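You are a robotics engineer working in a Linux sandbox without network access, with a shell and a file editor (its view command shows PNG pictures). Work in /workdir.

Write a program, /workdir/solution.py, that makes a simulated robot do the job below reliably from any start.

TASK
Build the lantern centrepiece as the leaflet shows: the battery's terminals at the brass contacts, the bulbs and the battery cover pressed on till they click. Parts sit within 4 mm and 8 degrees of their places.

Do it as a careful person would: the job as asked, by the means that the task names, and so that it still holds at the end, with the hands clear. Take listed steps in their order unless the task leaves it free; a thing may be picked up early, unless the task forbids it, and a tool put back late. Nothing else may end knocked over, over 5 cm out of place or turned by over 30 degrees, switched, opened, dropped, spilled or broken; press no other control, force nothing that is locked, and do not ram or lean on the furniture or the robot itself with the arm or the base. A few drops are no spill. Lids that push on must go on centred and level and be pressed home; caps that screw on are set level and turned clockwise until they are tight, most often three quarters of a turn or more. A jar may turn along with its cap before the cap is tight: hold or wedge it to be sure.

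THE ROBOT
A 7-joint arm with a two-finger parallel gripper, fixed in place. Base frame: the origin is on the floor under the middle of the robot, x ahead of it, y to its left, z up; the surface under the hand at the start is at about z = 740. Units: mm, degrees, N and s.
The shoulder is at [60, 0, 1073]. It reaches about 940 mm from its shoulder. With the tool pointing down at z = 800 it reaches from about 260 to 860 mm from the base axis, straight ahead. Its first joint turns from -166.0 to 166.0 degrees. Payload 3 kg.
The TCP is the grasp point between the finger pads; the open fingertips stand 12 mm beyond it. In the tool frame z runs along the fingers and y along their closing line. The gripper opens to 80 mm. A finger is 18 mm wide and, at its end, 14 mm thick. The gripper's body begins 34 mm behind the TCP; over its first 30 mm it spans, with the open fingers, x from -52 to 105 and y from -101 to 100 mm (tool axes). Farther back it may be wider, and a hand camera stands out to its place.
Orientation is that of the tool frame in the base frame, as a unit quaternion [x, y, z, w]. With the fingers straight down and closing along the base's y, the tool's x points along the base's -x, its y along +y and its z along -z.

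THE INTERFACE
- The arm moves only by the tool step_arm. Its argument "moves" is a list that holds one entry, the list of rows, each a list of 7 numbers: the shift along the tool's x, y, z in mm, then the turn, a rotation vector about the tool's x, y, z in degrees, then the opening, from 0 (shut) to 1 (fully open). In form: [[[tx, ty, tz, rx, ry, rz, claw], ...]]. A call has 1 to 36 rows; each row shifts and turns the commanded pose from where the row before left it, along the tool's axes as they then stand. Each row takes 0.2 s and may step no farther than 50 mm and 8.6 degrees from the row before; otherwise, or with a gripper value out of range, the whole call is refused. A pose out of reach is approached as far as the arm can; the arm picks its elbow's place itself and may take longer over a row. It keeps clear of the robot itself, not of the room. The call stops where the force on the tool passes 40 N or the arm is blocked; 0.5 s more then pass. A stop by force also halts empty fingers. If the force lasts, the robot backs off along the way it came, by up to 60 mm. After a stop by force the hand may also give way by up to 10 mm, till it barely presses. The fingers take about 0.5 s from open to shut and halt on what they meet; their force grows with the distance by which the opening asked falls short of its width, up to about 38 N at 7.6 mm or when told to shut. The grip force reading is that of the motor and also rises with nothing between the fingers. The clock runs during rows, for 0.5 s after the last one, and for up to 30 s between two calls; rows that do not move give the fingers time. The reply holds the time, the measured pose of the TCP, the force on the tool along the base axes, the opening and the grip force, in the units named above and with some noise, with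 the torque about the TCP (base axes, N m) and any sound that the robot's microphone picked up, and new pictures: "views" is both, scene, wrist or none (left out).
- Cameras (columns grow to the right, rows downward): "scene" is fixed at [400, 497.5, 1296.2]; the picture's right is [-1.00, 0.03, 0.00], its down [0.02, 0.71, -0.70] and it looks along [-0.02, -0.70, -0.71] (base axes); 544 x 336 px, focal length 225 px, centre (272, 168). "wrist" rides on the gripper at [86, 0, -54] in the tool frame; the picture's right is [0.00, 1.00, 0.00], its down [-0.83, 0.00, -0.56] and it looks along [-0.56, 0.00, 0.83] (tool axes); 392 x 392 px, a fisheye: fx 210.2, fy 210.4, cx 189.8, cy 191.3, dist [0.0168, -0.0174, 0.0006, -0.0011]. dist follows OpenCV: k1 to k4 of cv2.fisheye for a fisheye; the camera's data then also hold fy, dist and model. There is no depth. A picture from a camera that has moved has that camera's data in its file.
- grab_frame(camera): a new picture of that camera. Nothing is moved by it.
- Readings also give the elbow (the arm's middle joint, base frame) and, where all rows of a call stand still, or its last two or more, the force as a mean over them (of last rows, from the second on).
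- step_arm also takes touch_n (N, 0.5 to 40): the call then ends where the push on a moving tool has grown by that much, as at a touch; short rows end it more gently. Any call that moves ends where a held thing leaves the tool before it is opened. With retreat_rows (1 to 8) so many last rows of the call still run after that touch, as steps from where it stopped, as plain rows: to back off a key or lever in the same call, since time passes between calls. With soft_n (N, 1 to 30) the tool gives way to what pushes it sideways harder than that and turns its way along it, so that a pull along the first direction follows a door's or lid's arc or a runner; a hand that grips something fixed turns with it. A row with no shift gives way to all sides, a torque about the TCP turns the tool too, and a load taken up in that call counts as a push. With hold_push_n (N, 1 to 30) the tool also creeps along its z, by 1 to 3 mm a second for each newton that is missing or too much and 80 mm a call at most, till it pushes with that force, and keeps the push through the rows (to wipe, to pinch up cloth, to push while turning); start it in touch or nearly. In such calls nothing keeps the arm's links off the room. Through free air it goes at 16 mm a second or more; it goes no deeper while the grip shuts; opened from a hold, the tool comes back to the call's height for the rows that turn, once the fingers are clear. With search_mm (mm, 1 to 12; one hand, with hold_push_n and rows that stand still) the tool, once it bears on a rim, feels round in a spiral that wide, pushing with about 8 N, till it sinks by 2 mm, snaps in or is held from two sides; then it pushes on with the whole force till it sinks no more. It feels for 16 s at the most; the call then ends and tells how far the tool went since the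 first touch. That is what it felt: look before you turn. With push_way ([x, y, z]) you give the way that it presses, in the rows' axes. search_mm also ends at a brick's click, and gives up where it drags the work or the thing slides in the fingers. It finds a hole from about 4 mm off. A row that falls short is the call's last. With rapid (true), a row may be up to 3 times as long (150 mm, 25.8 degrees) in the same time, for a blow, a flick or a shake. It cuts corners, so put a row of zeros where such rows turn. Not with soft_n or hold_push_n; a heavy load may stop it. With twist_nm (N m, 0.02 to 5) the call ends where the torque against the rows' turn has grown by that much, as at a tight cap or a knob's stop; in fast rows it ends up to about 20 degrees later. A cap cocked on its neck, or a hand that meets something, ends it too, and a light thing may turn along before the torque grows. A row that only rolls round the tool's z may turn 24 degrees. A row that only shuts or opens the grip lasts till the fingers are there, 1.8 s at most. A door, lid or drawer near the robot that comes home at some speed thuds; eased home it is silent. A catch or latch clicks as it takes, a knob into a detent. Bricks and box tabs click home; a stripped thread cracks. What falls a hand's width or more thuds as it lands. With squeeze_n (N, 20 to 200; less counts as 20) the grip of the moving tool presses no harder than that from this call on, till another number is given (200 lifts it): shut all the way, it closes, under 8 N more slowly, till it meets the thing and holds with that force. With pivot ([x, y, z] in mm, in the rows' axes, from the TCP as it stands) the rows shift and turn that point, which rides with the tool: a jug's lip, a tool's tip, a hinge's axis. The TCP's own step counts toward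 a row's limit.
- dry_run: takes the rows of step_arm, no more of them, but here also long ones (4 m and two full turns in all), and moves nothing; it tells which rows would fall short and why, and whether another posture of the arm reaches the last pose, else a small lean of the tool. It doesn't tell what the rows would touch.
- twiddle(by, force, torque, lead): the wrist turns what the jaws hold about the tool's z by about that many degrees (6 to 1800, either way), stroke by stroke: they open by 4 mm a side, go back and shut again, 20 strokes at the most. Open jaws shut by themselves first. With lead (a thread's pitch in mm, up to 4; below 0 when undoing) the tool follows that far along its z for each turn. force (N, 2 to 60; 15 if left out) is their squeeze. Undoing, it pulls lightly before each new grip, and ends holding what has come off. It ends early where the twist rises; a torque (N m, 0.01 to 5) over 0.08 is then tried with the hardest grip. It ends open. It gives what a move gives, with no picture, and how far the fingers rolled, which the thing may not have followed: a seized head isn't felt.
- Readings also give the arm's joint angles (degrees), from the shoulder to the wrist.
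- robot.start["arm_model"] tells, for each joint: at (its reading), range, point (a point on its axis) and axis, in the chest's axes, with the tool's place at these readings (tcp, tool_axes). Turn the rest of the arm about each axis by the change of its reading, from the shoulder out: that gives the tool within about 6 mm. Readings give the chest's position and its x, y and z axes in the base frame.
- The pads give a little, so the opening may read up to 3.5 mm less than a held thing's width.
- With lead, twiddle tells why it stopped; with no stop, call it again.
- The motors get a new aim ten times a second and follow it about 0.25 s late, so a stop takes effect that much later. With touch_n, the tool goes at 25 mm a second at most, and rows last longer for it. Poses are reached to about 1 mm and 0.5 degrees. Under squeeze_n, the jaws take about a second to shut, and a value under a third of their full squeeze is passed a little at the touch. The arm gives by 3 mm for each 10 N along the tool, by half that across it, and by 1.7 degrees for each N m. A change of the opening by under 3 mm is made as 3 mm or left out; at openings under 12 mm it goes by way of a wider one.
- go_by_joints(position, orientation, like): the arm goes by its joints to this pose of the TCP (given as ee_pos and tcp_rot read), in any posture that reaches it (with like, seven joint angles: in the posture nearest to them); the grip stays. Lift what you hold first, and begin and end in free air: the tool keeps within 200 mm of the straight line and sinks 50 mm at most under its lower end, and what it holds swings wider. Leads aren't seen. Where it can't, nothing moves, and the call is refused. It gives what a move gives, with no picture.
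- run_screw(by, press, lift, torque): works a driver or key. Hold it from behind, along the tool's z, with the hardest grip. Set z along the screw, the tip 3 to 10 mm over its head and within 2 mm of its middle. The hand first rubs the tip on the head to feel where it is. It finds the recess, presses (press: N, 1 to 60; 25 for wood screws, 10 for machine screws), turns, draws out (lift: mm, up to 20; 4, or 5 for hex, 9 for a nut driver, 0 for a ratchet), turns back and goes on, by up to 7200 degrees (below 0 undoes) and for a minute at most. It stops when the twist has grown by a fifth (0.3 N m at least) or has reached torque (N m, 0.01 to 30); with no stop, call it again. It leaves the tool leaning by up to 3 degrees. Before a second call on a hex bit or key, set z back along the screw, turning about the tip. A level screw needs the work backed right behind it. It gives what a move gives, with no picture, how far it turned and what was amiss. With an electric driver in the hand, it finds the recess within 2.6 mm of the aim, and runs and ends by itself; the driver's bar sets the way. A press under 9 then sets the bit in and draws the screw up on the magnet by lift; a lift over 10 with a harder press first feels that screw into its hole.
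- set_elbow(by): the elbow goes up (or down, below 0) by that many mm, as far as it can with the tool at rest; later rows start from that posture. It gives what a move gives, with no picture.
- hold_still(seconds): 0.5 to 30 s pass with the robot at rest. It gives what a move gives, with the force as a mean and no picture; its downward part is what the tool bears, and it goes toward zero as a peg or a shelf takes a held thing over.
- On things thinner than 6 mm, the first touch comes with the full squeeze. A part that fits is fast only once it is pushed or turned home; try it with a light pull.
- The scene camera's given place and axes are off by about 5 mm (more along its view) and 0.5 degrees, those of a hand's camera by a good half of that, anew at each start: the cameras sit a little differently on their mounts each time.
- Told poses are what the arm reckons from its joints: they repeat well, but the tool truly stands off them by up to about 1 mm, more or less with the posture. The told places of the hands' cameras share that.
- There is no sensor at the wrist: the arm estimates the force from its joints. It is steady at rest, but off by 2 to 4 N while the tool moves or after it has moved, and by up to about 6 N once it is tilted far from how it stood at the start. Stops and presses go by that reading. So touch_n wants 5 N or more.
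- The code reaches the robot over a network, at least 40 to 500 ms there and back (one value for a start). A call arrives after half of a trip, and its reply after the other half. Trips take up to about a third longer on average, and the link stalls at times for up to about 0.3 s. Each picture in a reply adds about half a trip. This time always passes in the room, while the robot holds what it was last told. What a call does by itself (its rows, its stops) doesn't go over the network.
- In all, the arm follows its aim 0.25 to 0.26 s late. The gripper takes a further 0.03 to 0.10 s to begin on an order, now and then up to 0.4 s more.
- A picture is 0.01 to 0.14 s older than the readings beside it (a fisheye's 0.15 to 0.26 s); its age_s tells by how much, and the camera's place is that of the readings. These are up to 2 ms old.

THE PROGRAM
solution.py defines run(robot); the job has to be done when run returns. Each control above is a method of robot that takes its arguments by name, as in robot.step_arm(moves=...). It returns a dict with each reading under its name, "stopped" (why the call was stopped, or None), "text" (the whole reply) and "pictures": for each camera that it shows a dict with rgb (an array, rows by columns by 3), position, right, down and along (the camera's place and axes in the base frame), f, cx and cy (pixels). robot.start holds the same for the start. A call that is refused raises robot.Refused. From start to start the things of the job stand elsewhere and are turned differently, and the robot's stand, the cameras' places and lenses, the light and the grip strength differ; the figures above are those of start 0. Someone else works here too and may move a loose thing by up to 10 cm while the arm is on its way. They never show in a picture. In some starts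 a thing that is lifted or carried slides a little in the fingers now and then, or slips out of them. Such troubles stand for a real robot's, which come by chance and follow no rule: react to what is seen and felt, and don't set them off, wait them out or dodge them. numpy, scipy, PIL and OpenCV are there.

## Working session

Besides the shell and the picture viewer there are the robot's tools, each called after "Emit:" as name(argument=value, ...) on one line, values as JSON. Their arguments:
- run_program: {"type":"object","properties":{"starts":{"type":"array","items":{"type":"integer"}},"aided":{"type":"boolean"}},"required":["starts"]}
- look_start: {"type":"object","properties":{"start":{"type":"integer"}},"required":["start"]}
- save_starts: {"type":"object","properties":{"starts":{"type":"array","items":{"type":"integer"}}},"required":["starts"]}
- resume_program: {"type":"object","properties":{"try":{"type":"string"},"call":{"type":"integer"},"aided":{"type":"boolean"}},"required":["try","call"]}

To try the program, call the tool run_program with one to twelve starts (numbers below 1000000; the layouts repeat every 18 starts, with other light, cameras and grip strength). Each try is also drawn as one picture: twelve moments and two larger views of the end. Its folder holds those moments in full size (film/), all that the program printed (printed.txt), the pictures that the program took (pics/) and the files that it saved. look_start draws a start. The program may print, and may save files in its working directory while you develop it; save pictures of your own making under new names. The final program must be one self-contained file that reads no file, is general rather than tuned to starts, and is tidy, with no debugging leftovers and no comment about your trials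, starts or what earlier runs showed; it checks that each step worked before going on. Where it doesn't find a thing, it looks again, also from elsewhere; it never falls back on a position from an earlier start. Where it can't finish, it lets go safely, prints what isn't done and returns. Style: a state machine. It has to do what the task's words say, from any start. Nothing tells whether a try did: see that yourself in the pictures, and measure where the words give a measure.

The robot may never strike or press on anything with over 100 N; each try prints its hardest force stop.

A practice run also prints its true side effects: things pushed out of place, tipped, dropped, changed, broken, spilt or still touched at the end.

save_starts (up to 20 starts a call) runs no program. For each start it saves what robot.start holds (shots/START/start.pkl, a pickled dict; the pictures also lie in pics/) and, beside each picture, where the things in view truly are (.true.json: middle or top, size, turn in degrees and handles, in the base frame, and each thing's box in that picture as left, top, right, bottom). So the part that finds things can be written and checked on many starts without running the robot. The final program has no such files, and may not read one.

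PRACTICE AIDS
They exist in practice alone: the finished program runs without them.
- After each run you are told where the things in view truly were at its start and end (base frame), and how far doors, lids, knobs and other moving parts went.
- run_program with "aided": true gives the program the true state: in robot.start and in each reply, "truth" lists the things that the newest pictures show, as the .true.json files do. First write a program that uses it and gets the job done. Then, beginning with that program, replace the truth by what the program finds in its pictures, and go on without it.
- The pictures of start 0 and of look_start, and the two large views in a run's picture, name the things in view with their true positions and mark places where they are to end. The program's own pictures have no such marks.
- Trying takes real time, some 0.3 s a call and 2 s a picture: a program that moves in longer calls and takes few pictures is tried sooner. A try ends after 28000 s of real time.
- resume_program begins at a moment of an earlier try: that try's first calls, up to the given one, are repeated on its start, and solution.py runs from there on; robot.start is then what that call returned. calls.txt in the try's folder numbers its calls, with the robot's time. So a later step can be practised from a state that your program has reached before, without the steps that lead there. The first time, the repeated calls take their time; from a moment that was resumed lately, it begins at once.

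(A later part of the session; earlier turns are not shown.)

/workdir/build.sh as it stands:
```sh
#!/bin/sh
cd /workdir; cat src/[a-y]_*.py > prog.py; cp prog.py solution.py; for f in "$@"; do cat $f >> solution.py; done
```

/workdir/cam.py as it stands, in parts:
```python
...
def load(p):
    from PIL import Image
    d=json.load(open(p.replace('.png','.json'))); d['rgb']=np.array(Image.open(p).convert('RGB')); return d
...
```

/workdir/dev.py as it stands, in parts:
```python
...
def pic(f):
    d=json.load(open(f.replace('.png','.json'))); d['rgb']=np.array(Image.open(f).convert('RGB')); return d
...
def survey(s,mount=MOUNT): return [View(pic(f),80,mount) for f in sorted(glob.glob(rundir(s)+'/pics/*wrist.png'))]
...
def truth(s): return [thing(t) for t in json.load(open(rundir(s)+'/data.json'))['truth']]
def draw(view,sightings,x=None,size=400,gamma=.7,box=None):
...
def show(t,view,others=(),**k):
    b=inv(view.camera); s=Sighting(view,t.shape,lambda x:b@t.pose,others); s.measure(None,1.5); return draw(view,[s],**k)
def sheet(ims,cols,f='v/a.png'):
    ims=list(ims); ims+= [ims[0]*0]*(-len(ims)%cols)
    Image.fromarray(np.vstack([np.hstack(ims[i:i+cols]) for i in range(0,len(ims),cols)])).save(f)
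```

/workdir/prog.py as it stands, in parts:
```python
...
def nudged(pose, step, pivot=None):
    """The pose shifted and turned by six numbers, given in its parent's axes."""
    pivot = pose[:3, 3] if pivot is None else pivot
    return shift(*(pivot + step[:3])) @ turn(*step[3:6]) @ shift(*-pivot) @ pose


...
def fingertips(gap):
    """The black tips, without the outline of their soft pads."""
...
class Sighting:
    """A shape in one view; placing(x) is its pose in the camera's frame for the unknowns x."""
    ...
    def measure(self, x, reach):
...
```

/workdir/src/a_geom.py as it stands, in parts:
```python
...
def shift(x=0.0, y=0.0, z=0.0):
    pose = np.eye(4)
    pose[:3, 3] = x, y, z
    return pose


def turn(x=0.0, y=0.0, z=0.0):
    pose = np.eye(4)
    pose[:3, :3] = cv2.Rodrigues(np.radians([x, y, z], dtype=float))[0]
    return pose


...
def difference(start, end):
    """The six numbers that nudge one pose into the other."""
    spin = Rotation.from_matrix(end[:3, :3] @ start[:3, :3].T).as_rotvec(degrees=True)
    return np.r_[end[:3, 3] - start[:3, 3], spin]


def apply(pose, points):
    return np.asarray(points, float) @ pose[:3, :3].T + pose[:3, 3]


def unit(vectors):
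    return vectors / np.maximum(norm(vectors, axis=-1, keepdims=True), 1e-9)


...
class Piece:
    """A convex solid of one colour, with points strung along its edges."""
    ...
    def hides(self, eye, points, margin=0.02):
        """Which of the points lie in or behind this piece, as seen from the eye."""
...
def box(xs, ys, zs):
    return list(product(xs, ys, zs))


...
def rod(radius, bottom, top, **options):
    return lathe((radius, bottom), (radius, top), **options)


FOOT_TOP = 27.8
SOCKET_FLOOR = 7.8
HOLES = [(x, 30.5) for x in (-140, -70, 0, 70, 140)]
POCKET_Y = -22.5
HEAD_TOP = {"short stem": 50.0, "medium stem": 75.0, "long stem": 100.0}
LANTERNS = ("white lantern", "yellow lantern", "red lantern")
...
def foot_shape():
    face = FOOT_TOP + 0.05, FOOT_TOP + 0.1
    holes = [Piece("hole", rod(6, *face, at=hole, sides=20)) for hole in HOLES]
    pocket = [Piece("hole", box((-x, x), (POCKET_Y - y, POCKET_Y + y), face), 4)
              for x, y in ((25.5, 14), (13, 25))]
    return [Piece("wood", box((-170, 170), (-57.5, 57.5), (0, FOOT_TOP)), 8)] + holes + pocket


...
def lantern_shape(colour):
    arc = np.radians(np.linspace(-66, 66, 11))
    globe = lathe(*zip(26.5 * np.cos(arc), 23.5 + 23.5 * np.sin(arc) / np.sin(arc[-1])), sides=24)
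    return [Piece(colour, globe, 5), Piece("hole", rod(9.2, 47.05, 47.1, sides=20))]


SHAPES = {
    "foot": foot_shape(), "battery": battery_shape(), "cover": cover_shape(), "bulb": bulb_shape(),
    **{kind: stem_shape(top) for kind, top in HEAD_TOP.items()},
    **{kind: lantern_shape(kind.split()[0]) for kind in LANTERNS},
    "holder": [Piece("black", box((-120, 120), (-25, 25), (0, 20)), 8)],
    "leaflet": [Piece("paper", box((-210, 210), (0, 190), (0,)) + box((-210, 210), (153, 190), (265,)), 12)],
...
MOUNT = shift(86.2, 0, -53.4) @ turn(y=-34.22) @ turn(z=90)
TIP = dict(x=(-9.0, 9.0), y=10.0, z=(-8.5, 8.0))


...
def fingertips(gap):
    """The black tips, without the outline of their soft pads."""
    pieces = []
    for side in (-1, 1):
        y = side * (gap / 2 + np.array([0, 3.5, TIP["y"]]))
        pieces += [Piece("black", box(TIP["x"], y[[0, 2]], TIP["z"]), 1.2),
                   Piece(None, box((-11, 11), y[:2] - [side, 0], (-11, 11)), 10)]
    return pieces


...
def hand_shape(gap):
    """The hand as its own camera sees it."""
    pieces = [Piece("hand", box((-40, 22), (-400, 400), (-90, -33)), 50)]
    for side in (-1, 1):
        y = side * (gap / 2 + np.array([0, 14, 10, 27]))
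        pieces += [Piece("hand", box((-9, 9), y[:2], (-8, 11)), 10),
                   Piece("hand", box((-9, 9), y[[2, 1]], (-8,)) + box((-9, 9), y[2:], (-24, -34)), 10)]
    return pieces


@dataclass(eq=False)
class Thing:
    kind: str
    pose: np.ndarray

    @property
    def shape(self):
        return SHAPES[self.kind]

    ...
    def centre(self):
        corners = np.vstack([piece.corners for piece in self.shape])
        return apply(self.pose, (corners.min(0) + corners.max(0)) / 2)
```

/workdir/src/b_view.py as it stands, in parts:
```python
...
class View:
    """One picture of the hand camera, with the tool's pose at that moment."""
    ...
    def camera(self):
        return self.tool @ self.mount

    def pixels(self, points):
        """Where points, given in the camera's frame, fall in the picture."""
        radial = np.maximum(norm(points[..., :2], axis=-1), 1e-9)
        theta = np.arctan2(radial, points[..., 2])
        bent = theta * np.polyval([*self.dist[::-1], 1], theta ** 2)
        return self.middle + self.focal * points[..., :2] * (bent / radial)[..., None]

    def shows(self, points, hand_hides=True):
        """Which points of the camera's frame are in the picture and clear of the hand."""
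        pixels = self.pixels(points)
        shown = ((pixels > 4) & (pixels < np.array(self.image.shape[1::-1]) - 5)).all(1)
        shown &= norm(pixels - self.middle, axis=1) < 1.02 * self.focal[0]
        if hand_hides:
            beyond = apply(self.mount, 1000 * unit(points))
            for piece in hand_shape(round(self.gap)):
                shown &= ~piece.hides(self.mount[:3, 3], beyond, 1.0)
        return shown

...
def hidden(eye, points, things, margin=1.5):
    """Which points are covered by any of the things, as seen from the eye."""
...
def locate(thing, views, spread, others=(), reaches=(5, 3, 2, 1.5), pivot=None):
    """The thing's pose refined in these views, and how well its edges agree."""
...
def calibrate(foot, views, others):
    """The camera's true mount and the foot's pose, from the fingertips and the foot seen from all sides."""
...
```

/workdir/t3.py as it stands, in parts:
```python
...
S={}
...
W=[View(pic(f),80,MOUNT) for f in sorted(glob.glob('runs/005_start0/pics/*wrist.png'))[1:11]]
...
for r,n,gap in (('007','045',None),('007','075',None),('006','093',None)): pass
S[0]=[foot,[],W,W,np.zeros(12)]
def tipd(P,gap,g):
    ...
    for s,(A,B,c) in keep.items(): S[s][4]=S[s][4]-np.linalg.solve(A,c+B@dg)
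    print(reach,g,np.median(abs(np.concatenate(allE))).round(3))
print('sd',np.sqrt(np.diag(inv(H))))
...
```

```bash
cd /workdir && python3 - <<'E'
p='src/a_geom.py'; s=open(p).read()
s=s.replace('TIP = dict(x=(-9.0, 9.0), y=10.0, z=(-8.5, 8.0))\n','')
s=s.replace('[0, 3.5, TIP["y"]]','[0, 3.5, 9.4]').replace('box(TIP["x"], y[[0, 2]], TIP["z"])','box((-8.65, 8.55), y[[0, 2]], (-8.35, 9.65))')
s=s.replace('(x, 30.5) for x','(x, 30.4) for x').replace('box((-170, 170), (-57.5, 57.5), (0, FOOT_TOP))','box((-169.7, 169.7), (-57.35, 57.35), (0, FOOT_TOP))')
open(p,'w').write(s)
E
./build.sh; cat > t4.py <<'E'
from dev import *
from collections import defaultdict
C={}; ST=defaultdict(list); TB=[]
for s in range(18,36):
    V=survey(s); T=truth(s); foot=[t for t in T if t.kind=='foot'][0]; O=[t for t in T if t is not foot]
    m,p,sup=calibrate(foot,V[-4:],O); C[s]=m; 
    for v in V: v.mount=m
    tab=[]
    for v in V[1:]:
        P=np.array([(x,y,740) for x in range(400,700,15) for y in range(-300,300,15)],float); P=P[~hidden(v.camera[:3,3],P,T,10)]
        Q=apply(inv(v.camera),P); q=v.pixels(Q[v.shows(Q)]).round().astype(int); tab.append(v.image[q[:,1],q[:,0]])
    tab=np.vstack(tab); w=np.median(tab,0)
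    print(s,difference(MOUNT,m),round(p[2,3],2),round(sup,2),'table',w,np.percentile(tab.mean(1)/w.mean(),[1,10,90,99]),np.percentile((tab[:,0]/w[0]-tab[:,2]/w[2])/(tab[:,0]/w[0]+tab[:,2]/w[2]),[1,10,90,99]))
    for v in V[1:]:
        eye=v.camera[:3,3]
        for t in T:
            if norm((t.centre-eye)[:2])>400: continue
            for pc in t.shape:
                P=pc.centre+(pc.corners[np.random.randint(len(pc.corners),size=30)]-pc.centre)*np.random.rand(30,1)*.6
                P=apply(t.pose,P); ok=~hidden(eye,P,[o for o in T if o is not t])
                for o in t.shape:
                    if o is not pc and o.radius<pc.radius*1.5: ok&=~o.hides(apply(inv(t.pose),eye),apply(inv(t.pose),P),1)
                Q=apply(inv(v.camera),P[ok]); q=v.pixels(Q[v.shows(Q)]).round().astype(int)
                ST[t.kind.split()[-1]+' '+pc.colour].append(v.image[q[:,1],q[:,0]]/w)
pickle.dump(C,open('v/cal.pkl','wb'))
for k,a in ST.items():
    a=np.vstack(a)+.05
    if len(a)<10: continue
    r,g,b=a.T; pc=[3,20,50,80,97]
    print('%-16s'%k,'L',np.percentile(a.mean(1)-.05,pc),'warm',np.percentile((r-b)/(r+b),pc),'red',np.percentile((r-g)/(r+g),pc),'r',np.percentile(r-.05,[3,50,97]))
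E
python3 t4.py
```

```text
18 [-0.99 -0.47 -2.02  0.02  0.37 -0.16] 743.0 0.81 table [174. 172. 170.] [0.66 0.81 1.16 1.24] [-0.01 -0.01  0.    0.01]
19 [-4.49  2.37 -2.72 -0.17  0.45 -0.11] 743.23 0.77 table [155. 158. 164.] [0.64 0.84 1.14 1.26] [-0.01 -0.01  0.01  0.01]
20 [-1.2  -0.97 -5.99 -0.21  0.18 -0.02] 743.7 0.79 table [178. 188. 199.] [0.65 0.84 1.07 1.14] [-0.01 -0.01  0.    0.01]
21 [-2.32 -0.38 -4.01 -0.06  0.1  -0.06] 743.61 0.84 table [166. 169. 171.] [0.69 0.86 1.1  1.14] [-0.02 -0.01  0.01  0.01]
22 [-0.63 -2.27 -6.01 -0.03  0.51 -0.13] 743.46 0.84 table [176. 176. 180.] [0.68 0.85 1.12 1.18] [-0.02 -0.01  0.01  0.01]
23 [ 2.73  1.89 -8.72  0.01  0.06 -0.14] 743.81 0.81 table [163. 166. 169.] [0.67 0.83 1.12 1.21] [-0.02 -0.01  0.01  0.01]
24 [-1.89 -1.42 -5.17 -0.35  0.46  0.04] 743.28 0.83 table [163. 166. 172.] [0.66 0.83 1.11 1.2 ] [-0.02 -0.01  0.01  0.01]
25 [-1.45  0.15 -0.59 -0.06  0.35 -0.49] 743.59 0.83 table [166. 177. 184.] [0.7  0.83 1.11 1.18] [-0.02 -0.01  0.    0.01]
26 [ 3.44 -0.71 -9.12 -0.07  0.65  0.41] 743.63 0.79 table [182. 181. 180.] [0.66 0.82 1.11 1.2 ] [-0.02 -0.01  0.01  0.01]
27 [ 0.51  0.27 -9.93  0.07 -0.06  0.11] 743.73 0.86 table [204. 205. 205.] [0.65 0.84 1.1  1.15] [-0.01 -0.01  0.01  0.01]
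28 [ 1.66 -2.88 -3.75 -0.31  0.17 -0.27] 744.27 0.82 table [170. 169. 171.] [0.72 0.85 1.18 1.27] [-0.02 -0.01  0.01  0.01]
29 [-2.61 -1.02 -3.81 -0.26  0.45 -0.08] 743.52 0.88 table [174. 173. 177.] [0.69 0.83 1.11 1.23] [-0.01 -0.01  0.01  0.01]
30 [ 1.77 -0.1  -7.63 -0.17 -0.31 -0.15] 743.79 0.85 table [171. 165. 161.] [0.66 0.84 1.11 1.23] [-0.01 -0.    0.01  0.01]
31 [-0.5   0.33 -7.57 -0.03 -0.04 -0.31] 743.47 0.85 table [181. 183. 188.] [0.63 0.83 1.1  1.16] [-0.02 -0.01  0.    0.01]
32 [ 0.6   0.08 -5.01 -0.17  0.1  -0.13] 742.99 0.87 table [157. 160. 160.] [0.15 0.49 1.15 1.25] [-0.04 -0.    0.03  0.19]
33 [-1.62 -0.98 -4.95 -0.09  0.32  0.05] 742.6 0.83 table [179. 179. 182.] [0.71 0.84 1.11 1.16] [-0.02 -0.01  0.    0.01]
34 [ 2.45 -1.56 -7.71 -0.02  0.14 -0.16] 742.87 0.83 table [161. 164. 163.] [0.64 0.83 1.11 1.19] [-0.02 -0.01  0.01  0.01]
35 [ 0.29  1.8  -2.64 -0.04 -0.31 -0.09] 743.4 0.88 table [149. 152. 153.] [0.67 0.84 1.11 1.17] [-0.02 -0.01  0.01  0.02]
foot wood        L [0.61 0.79 0.95 1.1  1.23] warm [0.18 0.23 0.28 0.32 0.35] red [0.06 0.1  0.12 0.13 0.15] r [0.81 1.23 1.5 ]
foot hole        L [0.07 0.15 0.26 0.55 0.85] warm [0.16 0.23 0.42 0.57 0.73] red [0.08 0.11 0.18 0.24 0.31] r [0.13 0.4  1.07]
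lantern yellow   L [0.77 0.95 1.06 1.14 1.22] warm [0.31 0.4  0.47 0.52 0.58] red [0.   0.03 0.06 0.08 0.1 ] r [1.1  1.41 1.58]
lantern hole     L [0.08 0.14 0.27 0.41 0.72] warm [0.02 0.05 0.62 0.78 0.82] red [0.   0.02 0.17 0.55 0.76] r [0.22 0.39 0.89]
lantern red      L [0.53 0.65 0.72 0.78 0.85] warm [0.45 0.48 0.5  0.52 0.55] red [0.41 0.44 0.46 0.47 0.5 ] r [0.98 1.31 1.5 ]
lantern white    L [1.15 1.3  1.4  1.46 1.56] warm [-0.01  0.01  0.02  0.03  0.05] red [-0.    0.    0.01  0.01  0.03] r [1.17 1.43 1.6 ]
stem brass       L [0.31 0.4  0.48 0.59 1.01] warm [0.22 0.34 0.4  0.45 0.52] red [0.05 0.09 0.1  0.12 0.14] r [0.43 0.66 1.29]
stem black       L [0.08 0.15 0.22 0.31 0.54] warm [0.04 0.1  0.22 0.39 0.58] red [0.02 0.04 0.08 0.12 0.17] r [0.13 0.27 0.67]
battery navy     L [0.24 0.41 0.59 1.01 1.39] warm [-0.22 -0.15 -0.08 -0.02  0.21] red [-0.08 -0.05 -0.02 -0.    0.05] r [0.21 0.55 1.4 ]
battery yellow   L [0.79 0.98 1.09 1.15 1.23] warm [0.2  0.3  0.36 0.44 0.49] red [0.01 0.05 0.07 0.09 0.11] r [1.04 1.4  1.59]
bulb white       L [0.59 1.07 1.33 1.44 1.54] warm [0.   0.02 0.03 0.04 0.07] red [-0.    0.    0.01  0.02  0.03] r [0.62 1.37 1.59]
bulb cream       L [0.67 0.99 1.21 1.35 1.46] warm [0.04 0.09 0.12 0.14 0.16] red [-0.    0.01  0.03  0.03  0.04] r [0.74 1.33 1.57]
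cover black      L [0.11 0.18 0.34 0.4  0.52] warm [-0.05 -0.01  0.02  0.03  0.04] red [-0.02  0.    0.01  0.02  0.03] r [0.11 0.35 0.53]
holder black     L [0.09 0.27 0.31 0.36 0.4 ] warm [-0.02  0.01  0.01  0.02  0.03] red [-0.01  0.    0.01  0.02  0.02] r [0.09 0.32 0.41]
leaflet paper    L [0.47 1.   1.26 1.41 1.48] warm [-0.01  0.02  0.04  0.15  0.19] red [-0.01  0.    0.02  0.06  0.09] r [0.49 1.34 1.49]
```

```bash
cd /workdir && cat > t1.py <<'E'
from dev import *
ims=[]; D=pickle.load(open('v/footcal.pkl','rb')); C=pickle.load(open('v/cal.pkl','rb'))
for s in (24,27):
    V=survey(s)[-4:]
    for m in (nudged(MOUNT,D[s]),C[s]):
        sg=Sighting(V[1],fingertips(80),lambda x:inv(m),hand_hides=False); sg.measure(None,1.5)
        ims+=[draw(V[1],[sg],size=400,box=(285,268,35)),draw(V[1],[sg],size=400,box=(95,268,35))]
sheet(ims,4)
E
python3 t1.py; grep -n -A10 "^def fingertips" prog.py
```

```text
181:def fingertips(gap):
182-    """The black tips, without the outline of their soft pads."""
183-    pieces = []
184-    for side in (-1, 1):
185-        y = side * (gap / 2 + np.array([0, 3.5, 9.4]))
186-        pieces += [Piece("black", box((-8.65, 8.55), y[[0, 2]], (-8.35, 9.65)), 1.2),
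187-                   Piece(None, box((-11, 11), y[:2] - [side, 0], (-11, 11)), 10)]
188-    return pieces
189-
190-
191-@lru_cache(maxsize=None)
```

View /workdir/v/a.png

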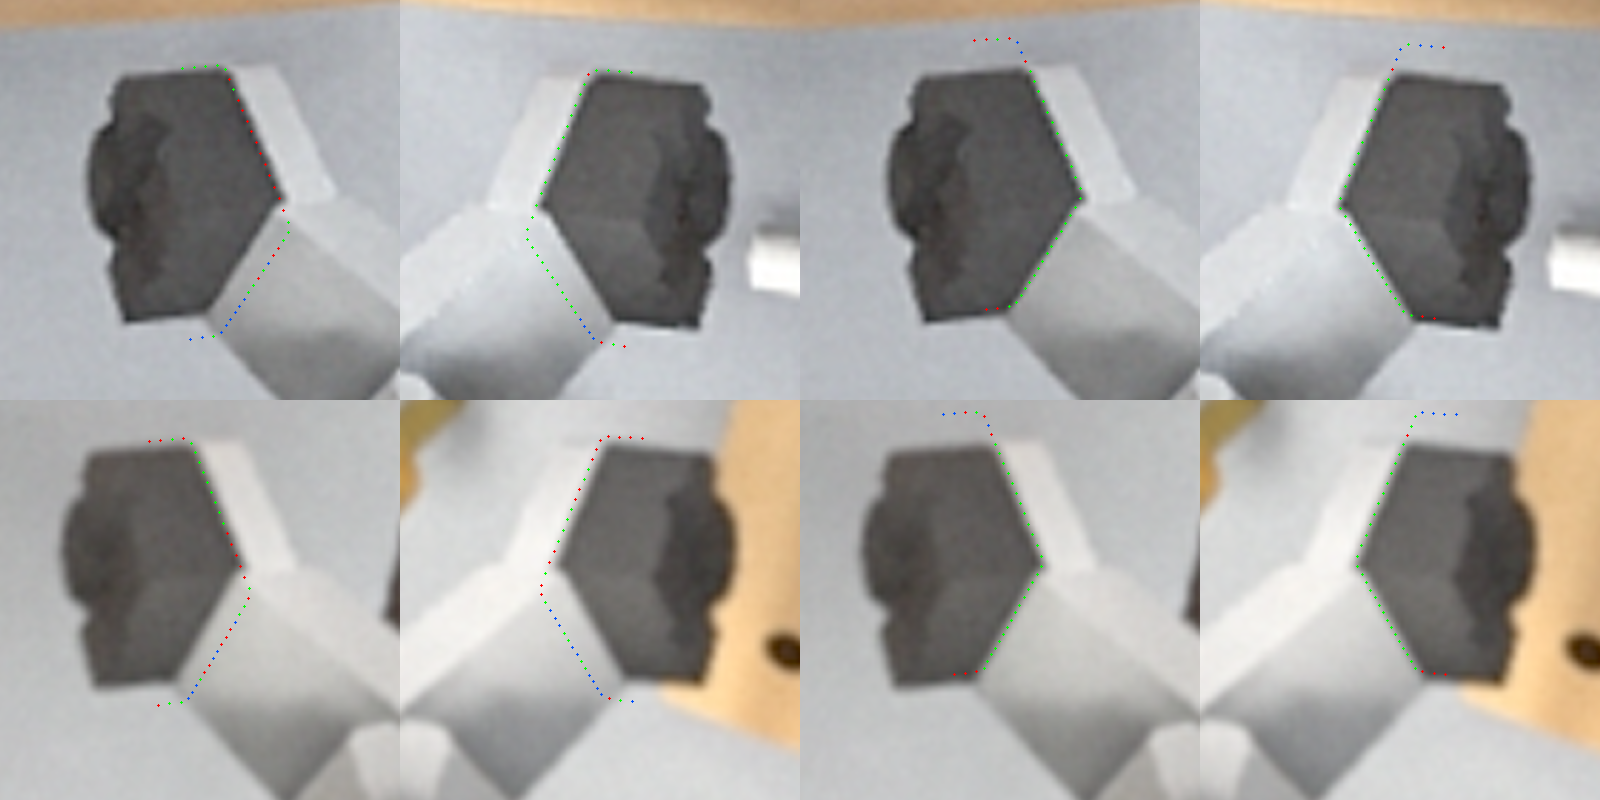

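```bash
cd /workdir && grep -n -i "gap\|^go\|^grip" runs/007_start0/printed.txt | cut -c1-170 | head -40; head -5 runs/007_start0/calls.txt | cut -c1-200; cat ex4.py | head -60
```

```text
1:grip [539.6 246.7 849.7] err [0. 0. 0.] ang 0.0 F [-0.2, -0.6, 1.0] gap 48.0 0.1 None t 6.0 ['mean force: [-0.22, -0.61, 0.99]']
17:go [539.8 246.7 811.3] err [-0.1 -0.5  0.3] ang 0.2 F [-1.9, -1.4, 0.7] gap 48.0 0.1 None t 25.4 []
18:grip [539.9 246.7 811.5] err [0. 0. 0.] ang 0.0 F [-2.1, -1.3, 0.5] gap 27.0 18.1 None t 28.1 ['mean force: [-1.97, -1.31, 0.53]']
19:grip [539.9 246.7 811.5] err [0. 0. 0.] ang 0.0 F [-2.0, -1.2, 0.5] gap 26.7 36.8 None t 29.7 ['mean force: [-1.97, -1.22, 0.56]']
20:go [539.7 247.  849.7] err [-0.2 -0.2 -0.3] ang 0.6 F [0.6, -1.9, -1.2] gap 26.7 36.6 None t 30.8 []
21:go [605.9 -52.9 825.4] err [-0.29  0.21  0.4 ] ang 0.2 F [-1.5, -0.4, 1.7] gap 26.7 36.1 None t 40.3 []
29:finger_gap: 26.6
30:grip_force: 35.7
37:grip [606.1 -52.  817.2] err [0. 0. 0.] ang 0.0 F [-0.8, -0.4, -0.2] gap 48.4 0.1 None t 60.8 ['mean force: [-0.79, -0.32, 0.2]']
38:go [606.  -50.1 866.1] err [-0.19  3.01 -3.9 ] ang 0.9 F [-0.6, -1.0, -1.3] gap 48.4 0.0 None t 62.0 []
41:grip [606.2 -50.2 866.2] err [0. 0. 0.] ang 0.0 F [-1.0, -1.2, -1.1] gap 36.4 0.0 None t 63.9 ['mean force: [-0.98, -1.24, -1.05]']
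42:go [627.4  57.3 755.6] err [-0.45 -0.24 -0.4 ] ang 0.2 F [2.9, -1.5, 1.8] gap 36.4 0.0 None t 71.5 []
43:grip [627.5  57.4 755.8] err [0. 0. 0.] ang 0.0 F [2.9, -1.5, 1.9] gap 15.1 37.9 None t 73.3 ['mean force: [2.81, -1.49, 1.75]']
44:go [627.5  57.8 816.4] err [-0.35  0.26  0.4 ] ang 0.2 F [2.1, -1.9, 2.2] gap 15.1 37.9 None t 75.2 []
47:go [602.6 -45.1 844.2] err [-0.9   0.01 -0.17] ang 0.2 F [-0.6, 0.1, 1.7] gap 15.0 37.8 None t 84.9 []
48:go [603.8 -45.2 838.2] err [ 0.3  -0.09  5.83] ang 0.3 F [-1.8, -0.4, 3.6] gap 15.0 38.0 stopped in row 7: the force on the tool changed by t 87.8 []
55:finger_gap: 15.0
56:grip_force: 38.1
63:grip [606.1 -45.8 838.3] err [0. 0. 0.] ang 0.0 F [-0.8, -0.2, -1.2] gap 36.0 0.0 None t 108.2 ['mean force: [-0.83, -0.33, -0.8]']
64:grip [605.6 -46.4 885.9] err [0. 0. 0.] ang 0.0 F [-2.0, -0.6, 0.3] gap 80.0 0.0 None t 111.3 ['mean force: [-1.91, -0.52, 0.24]']
65:grip [ 491.6 -441.7  765.6] err [0. 0. 0.] ang 0.0 F [0.2, -0.1, -0.3] gap 49.9 17.7 None t 122.5 ['mean force: [-0.25, -0.01, -0.52]']
66:go [ 491.  -441.5  800.3] err [-0.1  0.2  0.3] ang 0.3 F [-1.0, -3.0, 0.7] gap 49.9 18.0 None t 124.1 []
67:go [606.5 -53.5 847.8] err [ 0.31 -0.39  7.8 ] ang 0.2 F [0.1, -1.5, 0.2] gap 49.6 17.1 stopped in row 16: the force on the tool changed b t 134.6 []
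68:grip [605.6 -53.1 848.1] err [0. 0. 0.] ang 0.0 F [-0.9, -1.4, 0.1] gap 79.6 0.0 None t 136.4 ['mean force: [-0.65, -1.51, 0.1]']
1 3.3 s go_by_joints
2 4.8 s step_arm
3 6.0 s step_arm
4 7.1 s step_arm
5 8.2 s step_arm
FC=np.array([552.4,-107.3,0]); FY=21.67
def F(x,y,z): return FC+Rz(FY)@[x,y,0]+[0,0,z]
def raw(a,rows,**k):
    a.upd(a.r.step_arm(moves=[[[float(x) for x in r] for r in rows]],views='none',**k)); return a.o
def run(robot):
    a=Arm(robot)
    R=hand(0); a.via([539.9,247.2,850],R); a.grip(.6,1)
    def pr(t): print(t,a.p,Rot.from_matrix(a.R@R.T).as_rotvec(degrees=True))
    for d in (2,-2,2,-2,2,-2,.01,.01,.1,-.1,.3,-.3): raw(a,[[0,0,d,0,0,0,.6]]); pr(d)
    for i in range(3): raw(a,[[0,0,5,0,0,0,.6],[0,0,-5,0,0,0,.6]]); pr('ab')
    a.via([539.9,247.2,850],R,z=850); a.go([539.9,247.2,811],R,step=15,show=True); a.snap(); a.grip(0,1,squeeze_n=20); a.snap(); a.grip(0,1,squeeze_n=200);  a.go([539.9,247.2,850],R,show=True); a.snap()
    R=hand(FY); H=F(70,30.5,0); a.via(H+[0,0,845],R); a.snap()
    o=a.go(H+[0,0,825],R,step=2,touch_n=6,show=True); print(o['stopped']); a.snap()
    o=raw(a,[[0]*7]*3,hold_push_n=10,search_mm=3); print(o['text']); a.snap()
    a.grip(.6,1); a.go(H+[0,0,870],R); a.snap()
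    # bulb: dome towards yaw 164
    B=np.array([598,290,748.]); ax=Rz(164)@[1,0,0]
    for R in (hand(164,45),hand(-16,-45)): print(a.k.ik(B,R))
    a.grip(.45,1)
    B=np.array([631,60,748.]); ax=Rz(38)@[1,0,0]; R=hand(38,45)
    p=B-ax*4+[0,0,8]
    a.via(p+[0,0,30],R); a.snap(); a.go(p,R,step=10,show=True); a.snap(); a.grip(0,1); a.snap(); a.go(p+[0,0,60],R,show=True); a.snap()
    rel=a.R.T@(B-ax*14.5+[0,0,60]-a.p); print('base in tool',rel)
    R=hand(FY-90,-45); top=748+83
    p=H+[0,0,top+3]-R@rel
    a.via(p+[0,0,20],R); a.snap(); a.go(p,R,step=10,show=True); a.snap()
    o=a.go(p-[0,0,12],R,step=1.5,touch_n=6,show=True); a.snap()
    o=raw(a,[[0]*7]*3,hold_push_n=25,search_mm=3,push_way=(R.T@[0,0,-1]).tolist()); print(o['text']); a.snap()
    a.grip(.45,1); a.go(a.p+[0,0,50],R); a.snap()
    a.grip(1,1); R=hand(0); a.via([491.1,-441.7,765],R); a.snap(); a.grip(0,1,squeeze_n=20); a.snap(); a.go([491.1,-441.7,800],R,show=True); a.snap()
    R=hand(FY); a.via(H+[0,0,885],R); a.snap(); a.go(H+[0,0,840],R,step=3,touch_n=6,show=True); a.snap(); a.grip(1,1); a.go(H+[0,0,920],R); a.snap()
```

```bash
cd /workdir && python3 - <<'E'
s=open('t3.py').read()
s=s.replace("S[0]=[foot,[],W,W,np.zeros(12)]","""S[0]=[foot,[],W,W[:4]+[View(pic(f'runs/007_start0/pics/{n}_wrist.png'),gp,MOUNT) for n,gp in (('025',48),('045',48.4),('052',36.4),('054',36.4),('059',15.1),('075',36))]*2,np.array([-1.4,1,-1.3,.15,-.1,0,.4,-.3,-1.3,0,0,-.3])]
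TIP=dict(x=np.array([-8.6,8.6]),y=9.2,z=np.array([-6.,9.6]))
def fingertips(gap):
    pieces = []
    for side in (-1, 1):
        y = side * (gap / 2 + np.array([0, 3.2, TIP['y']]))
        pieces += [Piece("black", box(TIP['x'], y[[0, 2]], TIP['z']), 1.2),
                   Piece(None, box(TIP['x']+[-.1,.1], y[:2] - [side*.1, 0], TIP['z']+[-.1,.1]), 10)]
    return pieces
""")
s=s.replace("    print(reach,g,","    TIP['x']+=g[3:5]; TIP['y']+=g[5]; TIP['z']+=g[6:8]; g[3:8]=0; print(TIP)\n    print(reach,g,")
s=s.replace("np.concatenate(allE))).round(3))","np.concatenate(allE))).round(3), (abs(np.concatenate(allE))<.8).mean())")
s+="""
pickle.dump({s:S[s][4] for s in S},open('v/joint.pkl','wb'))
ims=[]
for s,k in ((24,1),(27,1),(0,4),(0,6)):
    v=S[s][3][k]; m=nudged(MOUNT,S[s][4]); sg=Sighting(v,fingertips(v.gap),lambda x:inv(m),hand_hides=False); sg.measure(None,1.5); d=v.gap*1.05+11
    ims+=[draw(v,[sg],size=400,box=(190+d,268,35)),draw(v,[sg],size=400,box=(190-d,268,35))]
sheet(ims,4)
"""
open('t3.py','w').write(s)
E
python3 t3.py 0,0,0,2,2,3,3,3,1,.5,.5,.5,.5,.5,.5,0 | tail -10
```

```text
{'x': array([-9.78,  9.38]), 'y': np.float64(8.88789302063672), 'z': array([-4.23,  9.6 ])}
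2 [-0.   -0.    0.    0.    0.    0.    0.    0.   -0.98  0.    0.    0.   -0.03 -0.05  0.01 -0.  ] 0.207 0.9490834609177804
{'x': array([-9.78,  9.38]), 'y': np.float64(8.88367768675205), 'z': array([-4.24,  9.59])}
2 [-0.   -0.    0.    0.    0.    0.    0.    0.   -0.98  0.    0.   -0.   -0.03 -0.05  0.01 -0.  ] 0.206 0.9489190027930071
{'x': array([-9.77,  9.39]), 'y': np.float64(8.878975310781804), 'z': array([-4.25,  9.59])}
2 [-0.   -0.    0.    0.    0.    0.    0.    0.   -0.98  0.    0.    0.   -0.03 -0.05  0.01 -0.  ] 0.205 0.9491672700941347
sd [0.   0.   0.   0.11 0.09 0.05 0.07 0.09 0.08 0.5  0.5  0.02 0.01 0.02 0.01 0.  ]
[-0.1  -0.25 -0.68 -0.08 -0.03 -0.11 -0.03  0.03 -0.   -0.    0.   -0.09] [2.   1.31 2.46 0.12 0.22 0.19 0.47 0.49 0.34 0.   0.   0.28]
[-1.36  1.09 -2.08  0.15 -0.05 -0.07  0.39 -0.24 -0.04  0.   -0.   -0.31]
[0.38 0.27 0.4  0.05 0.08 0.02 0.05 0.03 0.34 0.   0.   0.03]
```

View /workdir/v/a.png

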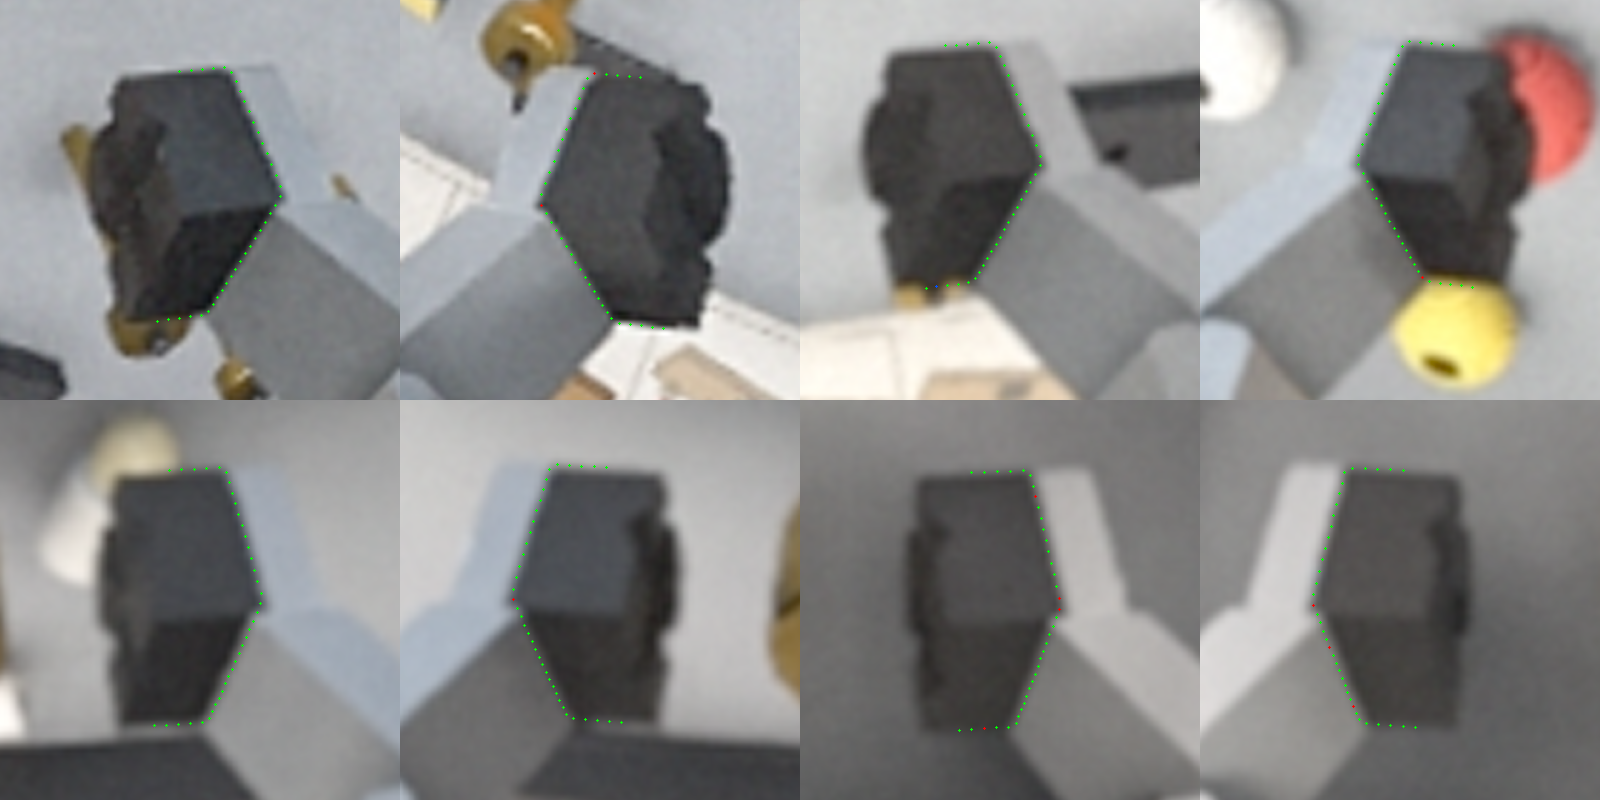

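```bash
cd /workdir && python3 - <<'E'
p='src/a_geom.py'; s=open(p).read()
s=s.replace('[0, 3.5, 9.4]','[0, 3.2, 8.9]').replace('box((-8.65, 8.55), y[[0, 2]], (-8.35, 9.65))','box((-9.8, 9.4), y[[0, 2]], (-4.25, 9.6))').replace('box((-11, 11), y[:2] - [side, 0], (-11, 11))','box((-10, 9.5), y[:2] - [0.1 * side, 0], (-4.4, 9.7))')
s=s.replace('box((-9, 9), y[:2], (-8, 11))','box((-9, 9), y[:2], (-6, 9.6))').replace("y[[2, 1]], (-8,))","y[[2, 1]], (-5,))")
s=s.replace('''    return [Piece(colour, globe, 5), Piece("hole", rod(9.2, 47.05, 47.1, sides=20))]''','''    return [Piece(colour, globe, 5)] + [Piece("hole", rod(9.2, z, z + 0.05, sides=20)) for z in (-0.1, 47.05)]''')
s=s.replace('''@dataclass(eq=False)
class Thing:
    kind: str
    pose: np.ndarray
''','''def extent(shape):
    corners = np.vstack([piece.corners for piece in shape])
    return corners.min(0), corners.max(0)


MIDDLE = {kind: np.mean(extent(shape), axis=0) for kind, shape in SHAPES.items()}


@dataclass(eq=False)
class Thing:
    kind: str
    pose: np.ndarray
''').replace('''        corners = np.vstack([piece.corners for piece in self.shape])
        return apply(self.pose, (corners.min(0) + corners.max(0)) / 2)
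''','''        return apply(self.pose, MIDDLE[self.kind])
''')
s=s.replace("FOOT_TOP = 27.8\n","TABLE = 740.0\nFOOT_TOP = 27.8\n")
open(p,'w').write(s)
p='src/b_view.py'; s=open(p).read()
s=s.replace('''    def shows(self''','''    def rays(self, pixels):
        """The directions, in the camera's frame, that these pixels look along."""
        flat = (np.asarray(pixels, float) - self.middle) / self.focal
        theta = bent = norm(flat, axis=-1, keepdims=True)
        for _ in range(3):
            theta = bent / np.polyval([*self.dist[::-1], 1], theta ** 2)
        return np.concatenate([unit(flat) * np.sin(theta), np.cos(theta)], axis=-1)

    def on_level(self, pixels, z):
        """Where the rays of these pixels meet the level z."""
        eye, rays = self.camera[:3, 3], self.rays(pixels) @ self.camera[:3, :3].T
        return eye + rays * (z - eye[2]) / np.minimum(rays[..., 2:], -0.02)

    def shows(self''')
open(p,'w').write(s)
E
cat > src/c_find.py <<'E'
# ---------------------------------------------------------------- finding things

ON_TABLE = (6, 6, 0.7, 0, 0, 15)
# The kinds that a patch of these colours may be.
FAMILIES = [
    (("red",), ("red lantern",)),
    (("yellow",), ("yellow lantern",)),
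    (("brass",), tuple(HEAD_TOP)),
    (("navy", "yellow"), ("battery",)),
    (("white",), ("white lantern",)),
    (("white", "cream"), ("bulb",)),
    (("black",), ("cover", "holder")),
    (("wood",), ("foot",)),
]


def resting(kind, attitude):
    """The pose of a thing turned like this, with its middle over the origin and its lowest point on z = 0."""
    pose = attitude @ shift(*-MIDDLE[kind])
    return shift(z=-min(apply(pose, piece.corners)[:, 2].min() for piece in SHAPES[kind])) @ pose


@lru_cache(maxsize=None)
def resting_poses(kind):
    """The ways in which a kind may rest on the table, up to its turn: (pose, does the turn show)."""
    if kind in HEAD_TOP:
        attitudes = [(turn(), False), (turn(y=90 - np.degrees(np.arctan(8.5 / (HEAD_TOP[kind] - 12)))), True)]
    elif kind == "bulb" or kind in LANTERNS:
        attitudes = [(turn(), False), (turn(y=90), True)]
    else:
        attitudes = [(turn(), True)]
    return [(resting(kind, attitude), shows) for attitude, shows in attitudes]


def table_colour(views):
    """The colour of the bare table: the commonest grey among the lighter pixels that look down."""
    samples = []
    for view in views:
        grid = np.array(list(product(range(60, 330, 6), range(40, 230, 6))))
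        samples.append(view.image[grid[:, 1], grid[:, 0]])
    samples = np.vstack(samples)
    grey = samples[np.ptp(samples, axis=1) < 0.22 * samples.mean(1)]
    light = grey[grey.mean(1) > 0.65 * np.percentile(grey.mean(1), 85)]
    return np.median(light, axis=0)


def filled(mask):
    outlines, _ = cv2.findContours(mask.astype(np.uint8), cv2.RETR_EXTERNAL, cv2.CHAIN_APPROX_SIMPLE)
    return cv2.drawContours(np.zeros(mask.shape, np.uint8), outlines, -1, 1, cv2.FILLED) > 0


def grown(mask, pixels):
    return cv2.dilate(mask.astype(np.uint8), np.ones((2 * pixels + 1,) * 2, np.uint8)) > 0


class Overview:
    """A picture from well above the table, sorted into colours."""

    def __init__(self, view, white, table):
        self.view, self.table = view, table
        self.back, self.eye = inv(view.camera), view.camera[:3, 3]
        self.size = view.image.shape[:2]
        pixels = np.mgrid[:self.size[0], :self.size[1]][::-1].transpose(1, 2, 0)
        rays = view.rays(pixels[::2, ::2])
        shown = view.shows(1000 * rays.reshape(-1, 3)).reshape(rays.shape[:2])
        shown &= rays @ view.camera[2, :3] < -0.45
        self.shown = ~grown(cv2.resize((~shown).astype(np.uint8), self.size[::-1]), 1)
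        self.colours = self.sort_colours(cv2.GaussianBlur(view.image, (0, 0), 0.7) / white)

    def sort_colours(self, image):
        r, g, b = (image + 0.05).transpose(2, 0, 1)
        warm, red, light = (r - b) / (r + b), (r - g) / (r + g), image.mean(2)
        plain = self.shown & (abs(warm) < 0.035)
        dither = np.where(np.indices(self.size).sum(0) % 2, 255, 0)
        levels = np.where(plain, np.clip(150 * light, 1, 254), dither).astype(np.uint8)

        def against_table(span):
            window = 2 * int(span * self.view.focal[0] / (self.eye[2] - self.table) / 2) + 1
            return 150 * light / np.clip(cv2.medianBlur(levels, min(window, 151)), 40, 200)

        near, wide = against_table(55), against_table(130)
        return {
            "red": (red > 0.28) & (warm > 0.3),
            "wood": (warm > 0.12) & (red > 0.3 * warm) & (red < 0.28),
            "yellow": (warm > 0.2) & (red < 0.3 * warm + 0.01) & (wide > 0.45),
            "brass": (warm > 0.17) & (red < 0.4 * warm + 0.02),
            "cream": (warm > 0.05) & (warm < 0.22) & (near > 0.85),
            "white": (abs(warm) < 0.1) & ((near > 1.1) | (wide > 1.2) | (warm > 0.025) & (near > 0.9)),
            "navy": (warm < -0.045) & (wide < 0.9),
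            "black": (wide < 0.62) & (warm > -0.08) & (warm < 0.17),
            "hole": wide < 0.8,
            "paper": (warm > 0.02) & (warm < 0.3) & (light > 0.9),
        }

    def paint(self, thing):
        """For each pixel, the number (from 1) of the thing's piece that it would show."""
        canvas = np.zeros(self.size, np.uint8)
        pose = self.back @ thing.pose
        eye = inv(pose)[:3, 3]
        for number, piece in enumerate(thing.shape, 1):
            if piece.colour == "hole" and thing.shape[0].hides(eye, piece.centre[None])[0]:
                continue
            points = apply(pose, piece.points if piece.radius > 60 else piece.corners)
            points = points[points[:, 2] > 0]
            if len(points):
                outline = cv2.convexHull((8 * self.view.pixels(points)).round().astype(np.int32))
                cv2.fillConvexPoly(canvas, outline, number, shift=3)
        return canvas

    def open_to_view(self, things):
        covered = np.zeros(self.size, bool)
        for thing in things:
            covered |= self.paint(thing) > 0
        return self.shown & ~grown(covered, 1)

    def likeness(self, thing, free, patch=None):
        """The share of the thing that is in view, and the share of that (and of the patch) with its colours."""
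        canvas = self.paint(thing)
        where = np.flatnonzero(canvas)
        total, where = len(where), where[free.flat[where]]
        right = sum(self.colours[piece.colour].flat[where[canvas.flat[where] == number]].sum()
                    for number, piece in enumerate(thing.shape, 1))
        beyond = 0 if patch is None else len(patch) - np.count_nonzero(canvas.flat[patch])
        return len(where) / max(total, 1), right / max(len(where) + beyond, 1)

    def laid_over(self, thing, free, patch):
        """The thing shifted on the table till its middle in the picture is that of the patch."""
        for _ in range(2):
            where = np.flatnonzero(self.paint(thing))
            where = where[free.flat[where]]
            if len(where):
                middles = [np.mean(np.unravel_index(p, self.size), axis=1)[::-1] for p in (where, patch)]
                spots = self.view.on_level(middles, thing.centre[2])
                thing.pose = shift(*(spots[1] - spots[0])) @ thing.pose
        return thing

    def explanations(self, patch, kinds, free, others):
        """Things that would look like this patch, each with its score."""
        pixels = np.transpose(np.unravel_index(patch, self.size))[:, ::-1]
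        for kind in kinds:
            for pose, turn_shows in resting_poses(kind):
                spot = self.view.on_level(pixels.mean(0), self.table + apply(pose, MIDDLE[kind])[2])
                place = shift(spot[0], spot[1], self.table)
                if not 0.4 < len(patch) / max(np.count_nonzero(self.paint(Thing(kind, place @ pose))), 1) < 1.9:
                    continue
                yaws = [0]
                if turn_shows:
                    outline = self.view.on_level(pixels, spot[2])[:, :2].astype(np.float32)
                    yaws = cv2.minAreaRect(outline)[2] + np.arange(0, 360, 90 if kind in ("foot", "holder") else 30)
                guesses = [self.laid_over(Thing(kind, place @ turn(z=yaw) @ pose), free, patch) for yaw in yaws]
                rough = [self.likeness(guess, free, patch)[1] for guess in guesses]
                for k in np.argsort(rough)[::-1][:4 if kind == "cover" else 2]:
                    if rough[k] > max(0.35, max(rough) - 0.12):
                        guess = guesses[k]
                        guess.pose, support = locate(guess, [self.view], ON_TABLE, others, (4, 2.5, 1.5))
                        share, likeness = self.likeness(guess, free, patch)
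                        if share > 0.7:
                            yield likeness, support, guess

    def new_things(self, known):
        """Things in this picture that the known ones do not account for."""
        free = self.open_to_view(known)
        found = []
        for colours, kinds in FAMILIES:
            mask = np.any([self.colours[colour] for colour in colours], axis=0) & free
            mask = filled(~grown(~grown(mask, 1), 1)) & free
            count, labels, stats, _ = cv2.connectedComponentsWithStats(mask.astype(np.uint8))
            for label in 1 + np.flatnonzero(stats[1:, cv2.CC_STAT_AREA] > 25):
                found += self.explanations(np.flatnonzero(labels == label), kinds, free, known)
        return found


E
./build.sh; cat > t5.py <<'E'
from dev import *
ims=[]
PAL=dict(paper=(255,255,200),hole=(90,90,90),black=(0,0,0),white=(255,255,255),cream=(255,160,255),brass=(0,160,0),wood=(200,120,40),yellow=(255,255,0),red=(255,0,0),navy=(0,0,255))
for s,ks in ((27,(4,5,8,13)),(19,(4,5,8,13)),(25,(4,5,8,13))):
    V=survey(s); w=table_colour(V[1:7]); print(w)
    for k in ks:
        t0=time.time(); o=Overview(V[k],w,739.5); 
        im=np.full((392,392,3),140,np.uint8)
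        for c,p in PAL.items():
            if c!='hole': im[o.colours[c]]=p
        im[~o.shown]=(60,60,100); ims.append(cv2.resize(np.vstack([V[k].image.astype(np.uint8)[:310],im[:310]]),None,fx=.8,fy=.8,interpolation=cv2.INTER_AREA))
print(time.time()-t0)
sheet(ims,6)
E
python3 t5.py
```

```text
[190. 191. 191.]
[153. 155. 162.]
[169. 181. 188.]
0.05915641784667969
```

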